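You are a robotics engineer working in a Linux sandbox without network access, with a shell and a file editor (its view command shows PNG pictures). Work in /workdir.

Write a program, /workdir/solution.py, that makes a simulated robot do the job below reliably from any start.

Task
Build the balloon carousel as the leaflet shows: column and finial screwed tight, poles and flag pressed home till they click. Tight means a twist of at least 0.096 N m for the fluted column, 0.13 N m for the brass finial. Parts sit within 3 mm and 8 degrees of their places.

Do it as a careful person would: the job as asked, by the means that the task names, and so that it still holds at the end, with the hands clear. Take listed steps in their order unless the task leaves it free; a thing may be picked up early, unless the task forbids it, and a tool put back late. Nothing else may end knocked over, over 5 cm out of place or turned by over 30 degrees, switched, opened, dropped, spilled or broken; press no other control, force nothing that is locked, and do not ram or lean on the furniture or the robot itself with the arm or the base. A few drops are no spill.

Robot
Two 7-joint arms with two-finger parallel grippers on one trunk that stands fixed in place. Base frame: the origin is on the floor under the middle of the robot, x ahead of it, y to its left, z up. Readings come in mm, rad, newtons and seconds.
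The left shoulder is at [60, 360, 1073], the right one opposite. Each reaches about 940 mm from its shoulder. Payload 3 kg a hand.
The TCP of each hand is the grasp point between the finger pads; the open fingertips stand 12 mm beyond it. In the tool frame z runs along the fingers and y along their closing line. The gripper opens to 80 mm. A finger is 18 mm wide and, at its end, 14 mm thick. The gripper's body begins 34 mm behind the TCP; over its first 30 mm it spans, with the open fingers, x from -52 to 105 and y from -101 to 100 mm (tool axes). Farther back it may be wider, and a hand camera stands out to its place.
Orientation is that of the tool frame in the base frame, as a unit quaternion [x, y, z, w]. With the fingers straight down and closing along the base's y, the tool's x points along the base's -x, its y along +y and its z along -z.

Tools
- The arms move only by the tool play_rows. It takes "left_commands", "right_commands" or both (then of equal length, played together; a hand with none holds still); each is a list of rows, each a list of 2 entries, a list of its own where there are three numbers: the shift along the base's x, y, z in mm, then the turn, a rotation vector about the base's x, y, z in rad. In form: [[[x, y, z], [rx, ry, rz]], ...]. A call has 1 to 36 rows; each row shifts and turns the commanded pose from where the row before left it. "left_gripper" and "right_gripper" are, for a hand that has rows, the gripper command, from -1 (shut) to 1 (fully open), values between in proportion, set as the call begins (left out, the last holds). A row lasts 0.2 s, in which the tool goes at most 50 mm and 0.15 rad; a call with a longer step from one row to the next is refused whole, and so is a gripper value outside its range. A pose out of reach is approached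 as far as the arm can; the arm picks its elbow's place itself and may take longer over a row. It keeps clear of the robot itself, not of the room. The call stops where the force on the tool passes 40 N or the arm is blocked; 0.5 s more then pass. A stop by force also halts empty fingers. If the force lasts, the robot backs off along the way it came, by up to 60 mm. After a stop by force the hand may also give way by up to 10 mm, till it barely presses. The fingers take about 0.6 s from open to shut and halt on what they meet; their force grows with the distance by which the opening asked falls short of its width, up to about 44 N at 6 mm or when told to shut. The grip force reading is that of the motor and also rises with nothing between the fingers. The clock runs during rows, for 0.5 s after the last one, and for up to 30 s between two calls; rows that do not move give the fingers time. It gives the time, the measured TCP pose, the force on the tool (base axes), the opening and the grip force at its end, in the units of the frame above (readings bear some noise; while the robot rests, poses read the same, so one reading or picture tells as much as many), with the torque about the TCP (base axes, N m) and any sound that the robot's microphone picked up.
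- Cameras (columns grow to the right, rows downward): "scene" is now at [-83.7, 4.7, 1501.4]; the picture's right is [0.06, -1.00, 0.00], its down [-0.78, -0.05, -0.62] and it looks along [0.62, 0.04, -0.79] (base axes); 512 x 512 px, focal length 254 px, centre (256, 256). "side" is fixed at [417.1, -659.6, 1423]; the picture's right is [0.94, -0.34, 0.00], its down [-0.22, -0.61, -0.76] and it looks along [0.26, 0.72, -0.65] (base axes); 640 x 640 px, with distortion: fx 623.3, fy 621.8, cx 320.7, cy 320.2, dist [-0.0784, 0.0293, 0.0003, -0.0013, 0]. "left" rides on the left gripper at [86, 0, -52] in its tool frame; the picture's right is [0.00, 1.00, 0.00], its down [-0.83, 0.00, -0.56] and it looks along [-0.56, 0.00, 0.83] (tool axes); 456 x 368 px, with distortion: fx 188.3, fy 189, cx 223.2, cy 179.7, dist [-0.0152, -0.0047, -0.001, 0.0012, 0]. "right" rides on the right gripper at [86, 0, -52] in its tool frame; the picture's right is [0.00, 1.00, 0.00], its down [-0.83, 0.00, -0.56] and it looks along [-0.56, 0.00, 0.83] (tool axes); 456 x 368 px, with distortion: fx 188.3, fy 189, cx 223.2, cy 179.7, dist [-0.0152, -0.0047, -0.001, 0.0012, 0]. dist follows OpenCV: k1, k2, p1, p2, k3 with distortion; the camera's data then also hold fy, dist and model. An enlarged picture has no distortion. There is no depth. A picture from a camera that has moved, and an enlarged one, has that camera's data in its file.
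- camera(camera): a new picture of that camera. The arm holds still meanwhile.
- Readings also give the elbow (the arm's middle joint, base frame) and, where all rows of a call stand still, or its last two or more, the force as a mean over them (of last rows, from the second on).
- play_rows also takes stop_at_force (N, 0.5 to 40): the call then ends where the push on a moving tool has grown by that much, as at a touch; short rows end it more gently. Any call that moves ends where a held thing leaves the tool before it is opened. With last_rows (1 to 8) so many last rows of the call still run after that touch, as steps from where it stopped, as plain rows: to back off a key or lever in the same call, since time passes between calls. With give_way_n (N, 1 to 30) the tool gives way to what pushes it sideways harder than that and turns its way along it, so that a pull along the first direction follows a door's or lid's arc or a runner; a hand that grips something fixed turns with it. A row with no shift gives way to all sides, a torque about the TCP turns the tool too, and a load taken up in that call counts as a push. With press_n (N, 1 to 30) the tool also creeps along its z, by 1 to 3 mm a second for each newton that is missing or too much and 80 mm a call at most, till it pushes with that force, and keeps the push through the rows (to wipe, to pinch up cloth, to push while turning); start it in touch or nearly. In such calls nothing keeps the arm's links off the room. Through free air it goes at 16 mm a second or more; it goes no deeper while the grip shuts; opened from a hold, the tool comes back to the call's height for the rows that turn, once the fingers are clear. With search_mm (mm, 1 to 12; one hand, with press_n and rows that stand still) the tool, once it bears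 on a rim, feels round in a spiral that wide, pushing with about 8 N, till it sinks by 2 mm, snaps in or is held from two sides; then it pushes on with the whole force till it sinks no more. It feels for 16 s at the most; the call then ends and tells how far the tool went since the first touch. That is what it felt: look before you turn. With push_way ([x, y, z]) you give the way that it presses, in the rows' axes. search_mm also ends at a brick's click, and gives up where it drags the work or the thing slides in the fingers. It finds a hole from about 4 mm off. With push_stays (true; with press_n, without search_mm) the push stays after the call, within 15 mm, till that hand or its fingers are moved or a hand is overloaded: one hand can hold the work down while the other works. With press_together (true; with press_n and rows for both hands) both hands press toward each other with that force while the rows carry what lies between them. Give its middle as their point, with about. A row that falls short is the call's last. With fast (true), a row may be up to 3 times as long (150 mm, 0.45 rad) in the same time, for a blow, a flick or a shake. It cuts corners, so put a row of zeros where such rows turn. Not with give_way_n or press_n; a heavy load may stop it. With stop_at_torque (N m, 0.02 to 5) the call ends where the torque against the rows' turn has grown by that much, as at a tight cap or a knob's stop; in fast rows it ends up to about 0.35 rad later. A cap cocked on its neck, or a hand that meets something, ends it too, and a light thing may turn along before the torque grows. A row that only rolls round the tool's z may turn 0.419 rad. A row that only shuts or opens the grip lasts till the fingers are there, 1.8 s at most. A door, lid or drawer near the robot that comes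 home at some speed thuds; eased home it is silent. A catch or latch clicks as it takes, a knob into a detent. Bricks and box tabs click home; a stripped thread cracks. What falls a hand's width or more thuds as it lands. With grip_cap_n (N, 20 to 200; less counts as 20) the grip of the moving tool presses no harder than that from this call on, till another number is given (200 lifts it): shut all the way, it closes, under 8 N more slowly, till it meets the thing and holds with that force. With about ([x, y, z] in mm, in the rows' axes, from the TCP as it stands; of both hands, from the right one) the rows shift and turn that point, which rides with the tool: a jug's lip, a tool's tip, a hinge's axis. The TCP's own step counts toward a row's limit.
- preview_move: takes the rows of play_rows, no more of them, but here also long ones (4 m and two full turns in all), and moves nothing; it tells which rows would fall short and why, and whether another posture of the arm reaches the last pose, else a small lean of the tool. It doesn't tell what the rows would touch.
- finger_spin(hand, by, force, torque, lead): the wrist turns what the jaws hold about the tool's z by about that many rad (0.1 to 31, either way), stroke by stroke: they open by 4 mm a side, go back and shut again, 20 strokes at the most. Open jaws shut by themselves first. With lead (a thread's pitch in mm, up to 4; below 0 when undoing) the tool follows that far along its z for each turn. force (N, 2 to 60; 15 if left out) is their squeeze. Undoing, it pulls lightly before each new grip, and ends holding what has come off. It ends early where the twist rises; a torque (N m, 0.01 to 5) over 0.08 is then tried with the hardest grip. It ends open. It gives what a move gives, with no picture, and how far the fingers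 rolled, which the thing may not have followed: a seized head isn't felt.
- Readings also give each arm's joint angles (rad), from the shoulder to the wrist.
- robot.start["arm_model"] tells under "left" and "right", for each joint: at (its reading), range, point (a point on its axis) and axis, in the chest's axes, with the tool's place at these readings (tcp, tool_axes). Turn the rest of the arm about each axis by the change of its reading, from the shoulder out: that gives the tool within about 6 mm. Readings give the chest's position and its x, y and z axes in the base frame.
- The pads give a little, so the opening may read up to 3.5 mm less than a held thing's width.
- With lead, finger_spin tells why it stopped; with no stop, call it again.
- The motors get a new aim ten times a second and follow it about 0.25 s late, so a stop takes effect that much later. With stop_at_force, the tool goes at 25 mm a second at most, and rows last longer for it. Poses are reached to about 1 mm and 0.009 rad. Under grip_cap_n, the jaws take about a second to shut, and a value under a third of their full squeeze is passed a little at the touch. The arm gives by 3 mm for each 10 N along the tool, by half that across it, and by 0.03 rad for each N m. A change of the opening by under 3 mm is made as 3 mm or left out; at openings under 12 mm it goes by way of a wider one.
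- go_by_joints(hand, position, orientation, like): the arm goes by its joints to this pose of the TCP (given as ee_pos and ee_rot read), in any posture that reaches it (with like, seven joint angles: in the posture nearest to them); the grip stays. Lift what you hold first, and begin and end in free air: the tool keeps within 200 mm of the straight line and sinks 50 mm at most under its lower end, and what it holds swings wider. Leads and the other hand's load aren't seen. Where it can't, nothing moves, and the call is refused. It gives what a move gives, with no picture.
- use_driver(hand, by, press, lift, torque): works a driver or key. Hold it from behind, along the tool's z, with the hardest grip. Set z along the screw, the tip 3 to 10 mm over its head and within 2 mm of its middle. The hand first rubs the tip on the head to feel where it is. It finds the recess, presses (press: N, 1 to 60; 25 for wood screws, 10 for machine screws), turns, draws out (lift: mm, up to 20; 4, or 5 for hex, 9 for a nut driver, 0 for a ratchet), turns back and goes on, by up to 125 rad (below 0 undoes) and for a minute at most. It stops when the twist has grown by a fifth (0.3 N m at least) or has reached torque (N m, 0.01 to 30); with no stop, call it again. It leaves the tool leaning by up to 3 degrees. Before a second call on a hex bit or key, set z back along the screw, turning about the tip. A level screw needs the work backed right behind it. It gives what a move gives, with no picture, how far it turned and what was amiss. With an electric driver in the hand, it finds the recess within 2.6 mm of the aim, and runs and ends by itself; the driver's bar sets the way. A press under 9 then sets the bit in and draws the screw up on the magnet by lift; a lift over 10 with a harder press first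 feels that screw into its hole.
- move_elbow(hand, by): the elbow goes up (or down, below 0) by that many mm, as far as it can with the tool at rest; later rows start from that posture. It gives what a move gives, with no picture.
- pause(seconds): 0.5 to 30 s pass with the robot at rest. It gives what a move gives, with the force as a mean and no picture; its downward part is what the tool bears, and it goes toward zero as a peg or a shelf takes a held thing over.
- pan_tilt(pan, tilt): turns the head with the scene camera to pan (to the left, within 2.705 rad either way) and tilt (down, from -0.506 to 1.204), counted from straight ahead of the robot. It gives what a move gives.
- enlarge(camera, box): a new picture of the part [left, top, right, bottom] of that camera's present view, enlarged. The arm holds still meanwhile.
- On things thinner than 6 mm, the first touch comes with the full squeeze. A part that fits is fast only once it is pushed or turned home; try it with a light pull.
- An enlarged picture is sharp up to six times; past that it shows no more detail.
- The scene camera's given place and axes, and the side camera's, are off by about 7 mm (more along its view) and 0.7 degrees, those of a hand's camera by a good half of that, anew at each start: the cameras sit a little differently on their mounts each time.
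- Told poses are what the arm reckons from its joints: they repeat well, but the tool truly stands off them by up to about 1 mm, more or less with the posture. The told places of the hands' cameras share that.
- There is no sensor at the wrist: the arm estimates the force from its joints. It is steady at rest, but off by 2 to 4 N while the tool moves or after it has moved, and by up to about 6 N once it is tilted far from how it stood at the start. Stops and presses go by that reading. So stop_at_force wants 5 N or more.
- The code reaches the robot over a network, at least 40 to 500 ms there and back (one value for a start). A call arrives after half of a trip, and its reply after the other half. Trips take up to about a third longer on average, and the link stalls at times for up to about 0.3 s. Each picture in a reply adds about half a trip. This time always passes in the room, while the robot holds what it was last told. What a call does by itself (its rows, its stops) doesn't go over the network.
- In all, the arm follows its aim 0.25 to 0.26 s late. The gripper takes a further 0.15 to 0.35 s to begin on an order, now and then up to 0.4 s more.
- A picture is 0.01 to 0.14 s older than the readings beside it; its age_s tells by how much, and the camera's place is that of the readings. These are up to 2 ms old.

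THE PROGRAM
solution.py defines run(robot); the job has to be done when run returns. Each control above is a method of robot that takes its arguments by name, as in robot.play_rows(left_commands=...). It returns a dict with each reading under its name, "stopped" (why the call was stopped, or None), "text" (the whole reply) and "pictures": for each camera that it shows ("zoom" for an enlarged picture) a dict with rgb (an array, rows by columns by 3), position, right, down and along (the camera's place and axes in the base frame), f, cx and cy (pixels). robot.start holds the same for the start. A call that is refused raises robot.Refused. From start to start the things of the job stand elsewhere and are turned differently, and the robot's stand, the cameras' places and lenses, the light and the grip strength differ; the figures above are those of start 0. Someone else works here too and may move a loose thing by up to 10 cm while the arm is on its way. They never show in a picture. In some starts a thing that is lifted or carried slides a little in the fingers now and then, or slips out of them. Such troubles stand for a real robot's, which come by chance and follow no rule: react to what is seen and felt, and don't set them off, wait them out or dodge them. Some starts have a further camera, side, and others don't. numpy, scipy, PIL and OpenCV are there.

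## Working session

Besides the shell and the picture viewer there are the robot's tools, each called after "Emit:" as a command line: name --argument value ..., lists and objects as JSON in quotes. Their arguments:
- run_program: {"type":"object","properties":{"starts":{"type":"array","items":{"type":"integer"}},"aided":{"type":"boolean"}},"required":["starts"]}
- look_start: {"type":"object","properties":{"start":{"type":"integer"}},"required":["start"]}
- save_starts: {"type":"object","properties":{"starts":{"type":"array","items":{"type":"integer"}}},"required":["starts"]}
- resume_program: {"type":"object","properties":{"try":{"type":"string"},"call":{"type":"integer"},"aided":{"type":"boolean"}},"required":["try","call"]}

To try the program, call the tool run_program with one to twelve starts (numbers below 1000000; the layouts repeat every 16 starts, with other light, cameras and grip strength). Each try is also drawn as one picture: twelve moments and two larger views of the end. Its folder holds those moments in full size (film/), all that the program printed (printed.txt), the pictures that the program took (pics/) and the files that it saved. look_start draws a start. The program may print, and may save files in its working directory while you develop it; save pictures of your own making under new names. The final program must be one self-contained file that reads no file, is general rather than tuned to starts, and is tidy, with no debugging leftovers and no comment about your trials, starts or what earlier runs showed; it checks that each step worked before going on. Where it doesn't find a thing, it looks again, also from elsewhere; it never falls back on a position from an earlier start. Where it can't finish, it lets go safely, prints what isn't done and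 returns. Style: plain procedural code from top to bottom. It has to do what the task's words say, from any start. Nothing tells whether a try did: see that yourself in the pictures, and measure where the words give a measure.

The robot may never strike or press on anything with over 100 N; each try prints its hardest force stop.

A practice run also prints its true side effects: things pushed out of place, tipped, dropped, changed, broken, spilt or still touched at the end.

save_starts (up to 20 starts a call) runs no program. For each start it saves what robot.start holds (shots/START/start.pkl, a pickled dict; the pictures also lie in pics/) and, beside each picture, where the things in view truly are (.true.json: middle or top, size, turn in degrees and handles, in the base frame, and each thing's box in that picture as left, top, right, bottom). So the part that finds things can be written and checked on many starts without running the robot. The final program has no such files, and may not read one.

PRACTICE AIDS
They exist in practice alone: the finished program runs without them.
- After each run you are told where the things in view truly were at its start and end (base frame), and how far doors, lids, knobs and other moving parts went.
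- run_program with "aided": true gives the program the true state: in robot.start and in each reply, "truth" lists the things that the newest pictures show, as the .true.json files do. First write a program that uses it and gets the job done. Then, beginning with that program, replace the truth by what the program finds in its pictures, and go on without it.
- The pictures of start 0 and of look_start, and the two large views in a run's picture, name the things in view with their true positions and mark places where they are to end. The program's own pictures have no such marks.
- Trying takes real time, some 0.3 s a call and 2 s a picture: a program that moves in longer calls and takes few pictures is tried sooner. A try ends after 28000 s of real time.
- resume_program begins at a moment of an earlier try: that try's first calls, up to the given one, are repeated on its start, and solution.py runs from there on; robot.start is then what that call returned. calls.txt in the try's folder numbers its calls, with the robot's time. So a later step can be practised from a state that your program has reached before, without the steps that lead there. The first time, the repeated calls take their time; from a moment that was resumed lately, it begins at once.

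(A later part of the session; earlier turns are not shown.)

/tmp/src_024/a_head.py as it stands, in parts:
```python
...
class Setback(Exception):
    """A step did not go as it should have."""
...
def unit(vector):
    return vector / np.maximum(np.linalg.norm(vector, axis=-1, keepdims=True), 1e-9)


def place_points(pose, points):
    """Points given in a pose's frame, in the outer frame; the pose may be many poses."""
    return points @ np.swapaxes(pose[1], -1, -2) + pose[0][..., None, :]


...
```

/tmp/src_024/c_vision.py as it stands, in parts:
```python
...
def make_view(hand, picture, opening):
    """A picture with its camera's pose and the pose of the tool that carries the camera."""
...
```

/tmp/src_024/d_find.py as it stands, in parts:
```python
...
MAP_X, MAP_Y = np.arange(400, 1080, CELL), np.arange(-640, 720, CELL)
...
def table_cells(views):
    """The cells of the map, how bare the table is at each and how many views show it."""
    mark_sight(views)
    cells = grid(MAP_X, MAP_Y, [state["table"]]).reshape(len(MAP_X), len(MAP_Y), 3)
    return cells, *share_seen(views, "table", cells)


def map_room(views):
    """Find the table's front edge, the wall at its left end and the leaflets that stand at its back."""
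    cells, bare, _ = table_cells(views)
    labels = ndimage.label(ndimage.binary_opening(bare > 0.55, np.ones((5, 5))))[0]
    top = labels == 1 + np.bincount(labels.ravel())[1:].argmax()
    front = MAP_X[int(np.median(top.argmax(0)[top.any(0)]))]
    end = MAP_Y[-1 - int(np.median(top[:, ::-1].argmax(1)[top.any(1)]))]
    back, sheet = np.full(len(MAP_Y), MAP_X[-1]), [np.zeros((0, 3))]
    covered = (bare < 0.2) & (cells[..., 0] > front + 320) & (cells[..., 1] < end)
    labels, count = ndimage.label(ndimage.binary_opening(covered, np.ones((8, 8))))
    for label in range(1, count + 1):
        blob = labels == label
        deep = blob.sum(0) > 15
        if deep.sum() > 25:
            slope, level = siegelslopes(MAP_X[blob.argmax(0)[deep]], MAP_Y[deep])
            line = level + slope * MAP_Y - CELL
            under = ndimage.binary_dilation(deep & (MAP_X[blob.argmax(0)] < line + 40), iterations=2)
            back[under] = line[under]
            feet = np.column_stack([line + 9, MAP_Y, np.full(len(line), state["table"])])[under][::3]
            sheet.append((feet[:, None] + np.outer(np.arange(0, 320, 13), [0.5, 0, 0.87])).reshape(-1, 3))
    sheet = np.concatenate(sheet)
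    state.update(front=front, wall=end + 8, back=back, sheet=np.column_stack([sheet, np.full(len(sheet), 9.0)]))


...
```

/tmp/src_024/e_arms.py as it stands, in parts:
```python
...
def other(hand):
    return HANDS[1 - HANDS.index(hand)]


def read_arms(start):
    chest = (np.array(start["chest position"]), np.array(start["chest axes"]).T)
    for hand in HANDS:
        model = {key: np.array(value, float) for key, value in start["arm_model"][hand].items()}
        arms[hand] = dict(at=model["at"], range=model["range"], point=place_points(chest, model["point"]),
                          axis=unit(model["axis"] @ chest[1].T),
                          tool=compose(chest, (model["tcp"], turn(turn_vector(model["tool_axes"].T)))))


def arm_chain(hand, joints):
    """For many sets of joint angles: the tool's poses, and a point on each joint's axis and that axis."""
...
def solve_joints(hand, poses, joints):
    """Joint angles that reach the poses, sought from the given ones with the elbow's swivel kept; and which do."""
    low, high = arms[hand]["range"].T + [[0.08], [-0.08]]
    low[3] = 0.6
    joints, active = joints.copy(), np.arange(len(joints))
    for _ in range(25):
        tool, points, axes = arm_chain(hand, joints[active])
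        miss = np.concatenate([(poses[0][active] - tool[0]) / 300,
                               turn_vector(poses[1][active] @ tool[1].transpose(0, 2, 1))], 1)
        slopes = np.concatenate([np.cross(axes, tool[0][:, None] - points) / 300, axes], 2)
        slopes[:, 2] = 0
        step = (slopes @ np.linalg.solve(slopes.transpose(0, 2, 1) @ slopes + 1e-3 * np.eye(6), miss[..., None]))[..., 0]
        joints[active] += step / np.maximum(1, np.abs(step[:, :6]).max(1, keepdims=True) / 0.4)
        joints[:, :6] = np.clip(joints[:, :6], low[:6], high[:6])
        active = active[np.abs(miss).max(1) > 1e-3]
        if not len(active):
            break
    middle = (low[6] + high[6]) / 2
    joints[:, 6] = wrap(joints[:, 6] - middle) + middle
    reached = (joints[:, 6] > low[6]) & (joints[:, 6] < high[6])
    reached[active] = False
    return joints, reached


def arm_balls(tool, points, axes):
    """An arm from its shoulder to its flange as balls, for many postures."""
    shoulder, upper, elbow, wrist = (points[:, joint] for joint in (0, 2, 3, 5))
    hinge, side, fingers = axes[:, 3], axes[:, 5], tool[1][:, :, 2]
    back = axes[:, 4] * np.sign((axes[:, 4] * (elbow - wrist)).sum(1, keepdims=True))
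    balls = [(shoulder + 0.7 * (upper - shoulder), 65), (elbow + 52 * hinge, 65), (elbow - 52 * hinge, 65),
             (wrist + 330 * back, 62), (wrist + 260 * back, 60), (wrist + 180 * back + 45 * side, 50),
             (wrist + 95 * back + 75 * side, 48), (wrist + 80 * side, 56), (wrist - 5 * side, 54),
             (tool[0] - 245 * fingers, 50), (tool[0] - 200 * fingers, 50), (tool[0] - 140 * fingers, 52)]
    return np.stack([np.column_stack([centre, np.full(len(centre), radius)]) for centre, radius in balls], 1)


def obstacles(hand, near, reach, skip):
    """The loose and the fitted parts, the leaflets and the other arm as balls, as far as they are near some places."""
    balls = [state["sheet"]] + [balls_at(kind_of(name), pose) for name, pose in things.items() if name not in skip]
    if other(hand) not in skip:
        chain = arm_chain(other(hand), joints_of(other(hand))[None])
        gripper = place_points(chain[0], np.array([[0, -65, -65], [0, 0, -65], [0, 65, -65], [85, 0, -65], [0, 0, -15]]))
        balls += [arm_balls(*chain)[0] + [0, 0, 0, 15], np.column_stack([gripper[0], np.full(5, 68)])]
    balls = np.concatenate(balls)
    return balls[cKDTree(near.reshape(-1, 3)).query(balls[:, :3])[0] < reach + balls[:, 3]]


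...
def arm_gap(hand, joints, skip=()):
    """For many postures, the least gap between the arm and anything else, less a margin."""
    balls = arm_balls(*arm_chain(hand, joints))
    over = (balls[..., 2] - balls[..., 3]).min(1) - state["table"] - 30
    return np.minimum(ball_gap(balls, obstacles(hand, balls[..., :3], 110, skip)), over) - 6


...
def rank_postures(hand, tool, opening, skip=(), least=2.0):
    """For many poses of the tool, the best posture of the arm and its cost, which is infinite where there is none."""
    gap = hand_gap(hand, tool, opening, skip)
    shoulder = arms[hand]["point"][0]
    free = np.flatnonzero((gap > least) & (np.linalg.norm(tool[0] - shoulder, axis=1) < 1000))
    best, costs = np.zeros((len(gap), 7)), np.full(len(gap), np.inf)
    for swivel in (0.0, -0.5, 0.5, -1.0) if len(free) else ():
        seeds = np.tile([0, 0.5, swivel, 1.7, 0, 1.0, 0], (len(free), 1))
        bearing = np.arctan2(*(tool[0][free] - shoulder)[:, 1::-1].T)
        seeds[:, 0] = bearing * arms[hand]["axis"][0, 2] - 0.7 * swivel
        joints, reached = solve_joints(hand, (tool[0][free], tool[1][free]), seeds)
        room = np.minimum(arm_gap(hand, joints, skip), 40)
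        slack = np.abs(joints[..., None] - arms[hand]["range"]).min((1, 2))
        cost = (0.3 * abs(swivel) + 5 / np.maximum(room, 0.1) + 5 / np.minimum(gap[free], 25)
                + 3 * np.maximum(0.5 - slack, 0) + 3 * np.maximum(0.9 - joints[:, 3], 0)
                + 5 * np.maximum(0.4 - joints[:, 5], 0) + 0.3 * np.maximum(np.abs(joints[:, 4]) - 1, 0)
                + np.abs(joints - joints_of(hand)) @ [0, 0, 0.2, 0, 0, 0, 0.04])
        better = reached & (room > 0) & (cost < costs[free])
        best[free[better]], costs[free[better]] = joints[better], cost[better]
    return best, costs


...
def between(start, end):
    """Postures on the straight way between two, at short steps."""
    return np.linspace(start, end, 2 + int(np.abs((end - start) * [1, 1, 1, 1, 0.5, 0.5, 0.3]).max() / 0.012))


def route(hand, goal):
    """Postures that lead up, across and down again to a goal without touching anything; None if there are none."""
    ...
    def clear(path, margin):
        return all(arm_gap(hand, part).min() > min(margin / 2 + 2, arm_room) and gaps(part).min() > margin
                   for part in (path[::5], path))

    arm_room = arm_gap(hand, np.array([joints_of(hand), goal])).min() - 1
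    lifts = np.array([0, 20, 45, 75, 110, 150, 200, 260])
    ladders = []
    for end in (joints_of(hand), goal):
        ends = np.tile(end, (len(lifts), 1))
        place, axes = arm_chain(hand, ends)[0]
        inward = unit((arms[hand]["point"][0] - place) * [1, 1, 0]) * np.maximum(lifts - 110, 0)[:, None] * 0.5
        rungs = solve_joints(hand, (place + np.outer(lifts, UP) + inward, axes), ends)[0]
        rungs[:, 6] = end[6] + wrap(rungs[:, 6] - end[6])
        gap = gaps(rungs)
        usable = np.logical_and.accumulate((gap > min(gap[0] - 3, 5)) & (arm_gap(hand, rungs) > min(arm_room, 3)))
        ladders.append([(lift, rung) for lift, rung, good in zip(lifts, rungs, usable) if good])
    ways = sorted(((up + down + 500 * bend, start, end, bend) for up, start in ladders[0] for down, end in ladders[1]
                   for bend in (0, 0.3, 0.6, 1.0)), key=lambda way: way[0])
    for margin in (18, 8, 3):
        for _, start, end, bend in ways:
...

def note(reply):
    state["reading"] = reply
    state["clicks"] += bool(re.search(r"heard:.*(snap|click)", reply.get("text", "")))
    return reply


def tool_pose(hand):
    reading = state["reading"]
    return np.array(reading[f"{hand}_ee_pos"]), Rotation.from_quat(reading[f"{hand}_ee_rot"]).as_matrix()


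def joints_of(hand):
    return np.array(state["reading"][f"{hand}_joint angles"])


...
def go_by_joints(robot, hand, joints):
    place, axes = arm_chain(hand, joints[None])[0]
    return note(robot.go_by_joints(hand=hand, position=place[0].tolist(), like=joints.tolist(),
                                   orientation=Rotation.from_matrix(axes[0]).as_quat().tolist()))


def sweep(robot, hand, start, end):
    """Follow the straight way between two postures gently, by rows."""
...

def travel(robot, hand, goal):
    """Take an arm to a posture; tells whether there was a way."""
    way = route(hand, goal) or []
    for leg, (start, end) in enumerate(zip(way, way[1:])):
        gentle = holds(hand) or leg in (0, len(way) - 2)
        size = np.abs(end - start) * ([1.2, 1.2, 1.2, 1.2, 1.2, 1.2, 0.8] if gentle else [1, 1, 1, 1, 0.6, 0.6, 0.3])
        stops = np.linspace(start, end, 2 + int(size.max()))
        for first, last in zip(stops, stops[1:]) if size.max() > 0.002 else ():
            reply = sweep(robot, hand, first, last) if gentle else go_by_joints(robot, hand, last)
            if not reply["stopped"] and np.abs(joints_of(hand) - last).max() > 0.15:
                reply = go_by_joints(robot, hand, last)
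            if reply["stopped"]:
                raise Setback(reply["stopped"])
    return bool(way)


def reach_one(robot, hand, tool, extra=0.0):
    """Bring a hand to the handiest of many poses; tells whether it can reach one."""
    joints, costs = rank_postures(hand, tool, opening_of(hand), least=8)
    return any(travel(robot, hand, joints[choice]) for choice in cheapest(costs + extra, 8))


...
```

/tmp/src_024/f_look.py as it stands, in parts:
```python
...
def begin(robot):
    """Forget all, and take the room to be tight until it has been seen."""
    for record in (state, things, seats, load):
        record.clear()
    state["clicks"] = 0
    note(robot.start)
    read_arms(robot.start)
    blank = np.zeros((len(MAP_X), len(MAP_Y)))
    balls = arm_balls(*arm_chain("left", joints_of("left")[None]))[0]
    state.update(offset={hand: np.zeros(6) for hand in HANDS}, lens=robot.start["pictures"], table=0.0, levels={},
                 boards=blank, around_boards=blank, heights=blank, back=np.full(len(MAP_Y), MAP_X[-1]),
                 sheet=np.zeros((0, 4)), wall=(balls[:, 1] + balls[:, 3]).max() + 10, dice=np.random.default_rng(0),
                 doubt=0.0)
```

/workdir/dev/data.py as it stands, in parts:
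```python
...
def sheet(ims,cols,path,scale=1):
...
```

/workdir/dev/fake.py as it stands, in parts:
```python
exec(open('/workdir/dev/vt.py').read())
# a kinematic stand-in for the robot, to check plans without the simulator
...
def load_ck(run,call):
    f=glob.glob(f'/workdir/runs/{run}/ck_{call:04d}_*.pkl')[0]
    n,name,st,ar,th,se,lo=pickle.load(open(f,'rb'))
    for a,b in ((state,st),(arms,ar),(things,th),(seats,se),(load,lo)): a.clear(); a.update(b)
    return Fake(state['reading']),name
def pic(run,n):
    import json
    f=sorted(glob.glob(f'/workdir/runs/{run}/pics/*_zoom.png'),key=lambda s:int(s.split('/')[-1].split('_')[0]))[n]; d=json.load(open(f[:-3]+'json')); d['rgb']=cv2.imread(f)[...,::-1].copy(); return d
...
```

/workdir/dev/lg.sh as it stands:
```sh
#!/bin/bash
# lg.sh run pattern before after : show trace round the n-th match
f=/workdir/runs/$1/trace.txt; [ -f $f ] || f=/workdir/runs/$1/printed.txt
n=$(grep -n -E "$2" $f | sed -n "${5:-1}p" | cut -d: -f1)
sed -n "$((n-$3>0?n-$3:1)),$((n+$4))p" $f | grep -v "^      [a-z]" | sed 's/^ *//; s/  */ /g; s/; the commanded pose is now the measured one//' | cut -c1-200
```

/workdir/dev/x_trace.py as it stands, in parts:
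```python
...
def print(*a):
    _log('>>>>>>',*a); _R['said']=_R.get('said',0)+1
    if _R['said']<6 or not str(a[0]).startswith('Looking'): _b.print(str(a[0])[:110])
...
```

```bash
cd /workdir && cat runs/024_*/printed.txt | grep "look_at_load" | sed 's/.*-> //' | awk '{print $1}' | sort -n | tr '\n' ' '; echo; dev/lg.sh 024_start54 "Looking" 14 50 | cut -c1-170 | grep -v " fit "; grep -n "search" runs/024_start54/printed.txt | head -5; grep -B1 -A2 "snap\|pop" runs/024_*/printed.txt | grep -v "press\|snap\|^--" | grep -v look_at_base | awk '{print $4}' | sort | uniq -c
```

```text
0.00 0.24 0.27 0.28 0.32 0.33 0.36 0.37 0.37 0.38 0.39 0.39 0.43 0.50 0.52 0.55 0.55 0.61 0.64 0.64 0.64 0.64 0.65 0.65 0.65 0.66 0.67 0.67 0.67 0.68 0.69 0.70 0.70 0.70 0.70 0.70 0.70 0.70 0.70 0.71 0.71 0.71 0.71 0.71 0.71 0.71 0.71 0.72 0.72 0.72 0.72 0.73 0.73 0.73 0.73 0.73 0.73 0.74 0.74 0.74 0.74 0.75 0.75 0.75 0.76 0.76 0.76 0.76 0.76 0.77 0.77 0.77 0.77 0.77 0.77 0.78 0.78 0.78 0.78 0.78 0.78 0.78 0.78 0.78 0.78 0.78 0.79 0.79 0.79 0.80 0.80 0.80 0.80 0.80 0.80 0.80 0.80 0.80 0.80 0.80 0.81 0.81 0.81 0.81 0.81 0.81 0.81 0.81 0.81 0.81 0.81 0.81 0.81 0.81 0.81 0.82 0.82 0.82 0.82 0.82 0.82 0.82 0.82 0.82 0.82 0.83 0.83 0.84 0.85 0.85 0.85 0.86 0.86 0.87 0.87 0.87 0.88 0.88 0.88 0.88 0.89 0.90 0.91 0.91 0.91 0.92 0.93 0.93 0.94 0.96 0.96 0.96 0.97 0.98 0.98 0.98 
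542 257 look_at_base right -> None <[650.2 39. 719.6] h-75 t0.0>
542 257 look_at_seat [46. 0. 31.] -> [662.25 -5.38 750.6 ] 
552 263 lower right 20.07 6 -> 19.97 z [662.8 -4.3 870.5] F [-0.4, -0.8, 0.8] op 5.1 clicks 0
573 266 lower right 17.58 6 -> 17.58 z [662.3 -2.1 869.6] F [-1.1, 0.5, -1.9] op 5.1 clicks 0
574 268 look_at_load -> 0.43 <[-0.4 0. 97.9] h-145 t178.6><[662.7 -2.4 781. ] h-90 t1.6>
574 269 look_at_base right -> None <[650.1 39.2 719.7] h-75 t0.0>
574 269 look_at_seat [46. 0. 31.] -> [662.13 -5.19 750.73] 
580 274 look_at_load -> 0.39 <[-0.4 0.2 97.7] h-145 t178.5><[662.3 -5.6 778.5] h-90 t1.5>
580 275 look_at_base right -> None <[650.2 39.3 719.6] h-75 t0.0>
580 275 look_at_seat [46. 0. 31.] -> [662.24 -5.1 750.61] 
*** play_rows ['stopped in row 1 (right hand): the force on the tool passed its limit at 40 N (the readings are from after the stop)']
587 279 fit_part pole 4 -> ! 
Looking again, as stopped in row 1 (right hand): the force on the tool passed its limit at 40 N (the readings are from after the stop).
610 296 take_stock 1 -> None 
630 303 carry {..} -> 23 
630 304 look_at_load -> 0.37 <[-0.4 -1. 97.7] h-145 t178.4><[660.2 -6.9 779.2] h-90 t1.6>
630 305 look_at_base right -> None <[650.2 39.1 719.7] h-75 t0.0>
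630 305 look_at_seat [46. 0. 31.] -> [662.31 -5.26 750.67] 
633 307 look_at_load -> 0.38 <[-0.4 0.2 97.7] h-145 t178.3><[663.1 -4.5 777.6] h-90 t1.8>
633 308 look_at_base right -> None <[650.3 39.1 719.6] h-75 t0.0>
633 308 look_at_seat [46. 0. 31.] -> [662.33 -5.32 750.61] 
644 314 lower right 19.91 6 -> 19.51 z [663.5 -5.1 866.3] F [-0.8, -0.2, -2.0] op 5.1 clicks 0
645 316 look_at_load -> 0.39 <[-0.4 0.1 97.1] h-145 t178.2><[663.9 -4.4 778. ] h-90 t2.0>
645 317 look_at_base right -> None <[650.2 39. 719.5] h-75 t0.0>
645 317 look_at_seat [46. 0. 31.] -> [662.21 -5.39 750.46] 
655 323 lower right 20.26 6 -> 20.06 z [662.8 -4. 866.1] F [0.7, 0.2, -2.1] op 5.1 clicks 0
676 326 lower right 17.07 6 -> 16.97 z [660.6 -1.3 864.5] F [-0.5, -1.0, -0.1] op 5.1 clicks 0
677 328 look_at_load -> 0.37 <[-0.4 0.3 89.3] h-145 t178.1><[661.2 -1.1 785.6] h-90 t2.1>
677 329 look_at_base right -> None <[650. 39.1 719.7] h-75 t0.0>
677 329 look_at_seat [46. 0. 31.] -> [662.08 -5.24 750.72] 
684 334 look_at_load -> 0.36 <[-0.4 0.8 88. ] h-145 t177.9><[661.6 -4.7 779. ] h-90 t2.1>
684 335 look_at_base right -> None <[650.1 39.1 719.6] h-75 t0.0>
684 335 look_at_seat [46. 0. 31.] -> [662.24 -5.28 750.65] 
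*** play_rows ['stopped in row 1 (right hand): the force on the tool passed its limit at 40 N (the readings are from after the stop)']
690 338 fit_part pole 4 -> ! 
Looking again, as stopped in row 1 (right hand): the force on the tool passed its limit at 40 N (the readings are from after the stop).
714 356 take_stock 2 -> None 
565:  1951  993    search [2] pole 4 arr(9261, 3)  -> (<[ 634.8 -481.1  720.4] h-95 t23.8>,0.14) 
585:  2034 1030    search [2] pole 4 arr(9261, 3)  -> (<[ 635.6 -470.3  719.8] h-52 t17.6>,0.16) 
      1 ['heard:
      3 come_down_on
     41 fit
     38 lower
```

```bash
cd /workdir && cat > /tmp/e1.py <<'EOF'
import sys; sys.path.insert(0,'/workdir/dev'); from ed import Ed
with Ed('src/e_arms.py') as e:
    e.rep('''def read_arms(start):''','''def sense_of(hand):
    """1 for the right arm, and -1 for the left, which is its mirror image."""
    return np.sign(arms[hand]["axis"][0, 2])


def toward_shoulder(hand, places):
    return unit((arms[hand]["point"][0] - places) * [1, 1, 0])


def read_arms(start):''')
    e.rep('''    low[3] = 0.6
''','''    low[3], low[6], high[6] = 0.6, low[6] + 0.14, high[6] - 0.14
''')
    e.rep('''def arm_balls(tool, points, axes):
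    """An arm from its shoulder to its flange as balls, for many postures."""
''','''def arm_balls(hand, joints):
    """An arm from its shoulder to its flange as balls, for many postures."""
    tool, points, axes = arm_chain(hand, joints)
''')
    e.rep('axes[:, 3], axes[:, 5], tool[1][:, :, 2]','axes[:, 3], axes[:, 5] * sense_of(hand), tool[1][:, :, 2]')
    e.rep('''        chain = arm_chain(other(hand), joints_of(other(hand))[None])
        gripper = place_points(chain[0], np.array([[0, -65, -65], [0, 0, -65], [0, 65, -65], [85, 0, -65], [0, 0, -15]]))
        balls += [arm_balls(*chain)[0] + [0, 0, 0, 15], np.column_stack([gripper[0], np.full(5, 68)])]
''','''        gripper = np.array([[0, -65, -65], [0, 0, -65], [0, 65, -65], [85, 0, -65], [0, 0, -15]])
        balls.append(np.column_stack([place_points(tool_pose(other(hand)), gripper), np.full(len(gripper), 68)]))
        balls.append(arm_balls(other(hand), joints_of(other(hand))[None])[0] + [0, 0, 0, 15])
''')
    e.rep('balls = arm_balls(*arm_chain(hand, joints))','balls = arm_balls(hand, joints)')
    e.rep('bearing * arms[hand]["axis"][0, 2] - 0.7','bearing * sense_of(hand) - 0.7')
    e.rep('''        inward = unit((arms[hand]["point"][0] - place) * [1, 1, 0]) * np.maximum(lifts - 110, 0)[:, None] * 0.5
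''','''        inward = toward_shoulder(hand, place) * np.maximum(lifts - 110, 0)[:, None] * 0.5
''')
    e.between('def note(reply):','def tool_pose','''def listen(reply):
    """Note whether the last thing heard was a part clicking home or coming loose again."""
    for sound in re.findall("snap|click|pop", " ".join(re.findall("heard:.*", reply.get("text", "")))):
        state["clicked"] = sound != "pop"
    return reply


def note(reply):
    state["reading"] = listen(reply)
    return reply


''')
    e.rep('''    return note(robot.go_by_joints(hand=hand, position=place[0].tolist(), like=joints.tolist(),
                                   orientation=Rotation.from_matrix(axes[0]).as_quat().tolist()))
''','''    return note(robot.go_by_joints(hand=hand, position=place[0].tolist(),
                                   orientation=Rotation.from_matrix(axes[0]).as_quat().tolist(),
                                   like=np.clip(joints, *arms[hand]["range"].T).tolist()))
''')
    e.between('def travel(','def reach_one','''def travel(robot, hand, goal):
    """Take an arm to a posture, up and down by rows and across by its joints; tells whether there was a way."""
    way = route(hand, goal) or []
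    for leg, (start, end) in enumerate(zip(way, way[1:])):
        size = (np.abs(end - start) * [1, 1, 1, 1, 0.6, 0.6, 0.3]).max()
        gentle = leg in (0, len(way) - 2) or size < 0.06
        stops = np.linspace(start, end, 2 + int(size))
        for first, last in zip(stops, stops[1:]) if size > 0.002 else ():
            try:
                reply = sweep(robot, hand, first, last) if gentle else go_by_joints(robot, hand, last)
            except robot.Refused:
                return False
            if reply["stopped"]:
                raise Setback(reply["stopped"])
    return bool(way)


''')
with Ed('src/d_find.py') as e:
    e.rep('ndimage.label(ndimage.binary_opening(bare > 0.55, np.ones((5, 5))))[0]','ndimage.label(ndimage.uniform_filter(bare, 5) > 0.35)[0]')
    e.rep('''    end = MAP_Y[-1 - int(np.median(top[:, ::-1].argmax(1)[top.any(1)]))]
''','''    end = max(MAP_Y[-1 - int(np.median(top[:, ::-1].argmax(1)[top.any(1)]))], arms["left"]["point"][0, 1] + 62)
''')
with Ed('src/f_look.py') as e:
    e.rep('balls = arm_balls(*arm_chain("left", joints_of("left")[None]))[0]','balls = arm_balls("left", joints_of("left")[None])[0]')
EOF
python3 /tmp/e1.py; cat > dev/t_room.py <<'EOF'
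exec(open('/workdir/dev/fake.py').read())
import os
ims=[]
for s in range(48,60):
    run=f'024_start{s}'
    cks=sorted(glob.glob(f'/workdir/runs/{run}/ck_*.pkl'))
    if not cks: print(s,'no ck'); continue
    r,_=load_ck(run,int(os.path.basename(cks[0])[3:7])); old=(state['front'],state['wall'],state['back'].min())
    V=[make_view('right' if k<8 else 'left',pic(run,k),80) for k in range(16)]
    things.clear(); map_room(V)
    print(s,old,(state['front'],state['wall'],state['back'].min()))
    cells,bare,_=table_cells(V); im=np.stack([bare*200]*3,-1)
    im[((state['back']-400)/4).astype(int),np.arange(len(MAP_Y))]=(255,0,0); im[int((state['front']-400)/4)]=(0,255,0); im[:,int((state['wall']+640)/4)]=(0,255,0); ims.append(im)
sheet(ims,3,'/tmp/m1.png',1.3)
EOF
python3 dev/t_room.py
```

```text
48 (np.float64(572.0), np.float64(492.0), np.float64(930.9139393939394)) (np.float64(572.0), np.float64(496.0), np.float64(930.9139393939394))
49 no ck
50 (np.float64(520.0), np.float64(492.0), np.float64(892.0)) (np.float64(520.0), np.float64(496.0), np.float64(892.0))
51 (np.float64(524.0), np.float64(544.0), np.float64(892.0)) (np.float64(524.0), np.float64(548.0), np.float64(896.0))
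52 (np.float64(524.0), np.float64(492.0), np.float64(892.0)) (np.float64(524.0), np.float64(496.0), np.float64(892.0))
53 (np.float64(524.0), np.float64(496.0), np.float64(874.75)) (np.float64(524.0), np.float64(496.0), np.float64(875.2703451751071))
54 (np.float64(524.0), np.float64(496.0), np.float64(876.9230769230769)) (np.float64(524.0), np.float64(496.0), np.float64(876.9230769230769))
55 (np.float64(524.0), np.float64(492.0), np.float64(892.0)) (np.float64(524.0), np.float64(496.0), np.float64(892.0))
56 (np.float64(520.0), np.float64(176.0), np.float64(861.7931034482759)) (np.float64(524.0), np.float64(452.0), np.float64(857.4285714285714))
57 (np.float64(524.0), np.float64(496.0), np.float64(892.0)) (np.float64(524.0), np.float64(500.0), np.float64(892.0))
58 (np.float64(524.0), np.float64(444.0), np.float64(853.9574468085106)) (np.float64(524.0), np.float64(448.0), np.float64(853.1669004207574))
59 (np.float64(524.0), np.float64(496.0), np.float64(892.0)) (np.float64(524.0), np.float64(496.0), np.float64(892.0))
```

```bash
cd /workdir && sed -i 's/wall=end + 8,/wall=end + 4,/; s/arms\["left"\]\["point"\]\[0, 1\] + 62)/arms["left"]["point"][0, 1] + 66)/' src/d_find.py && python3 dev/t_room.py >/dev/null
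```

```text
(no output)
```

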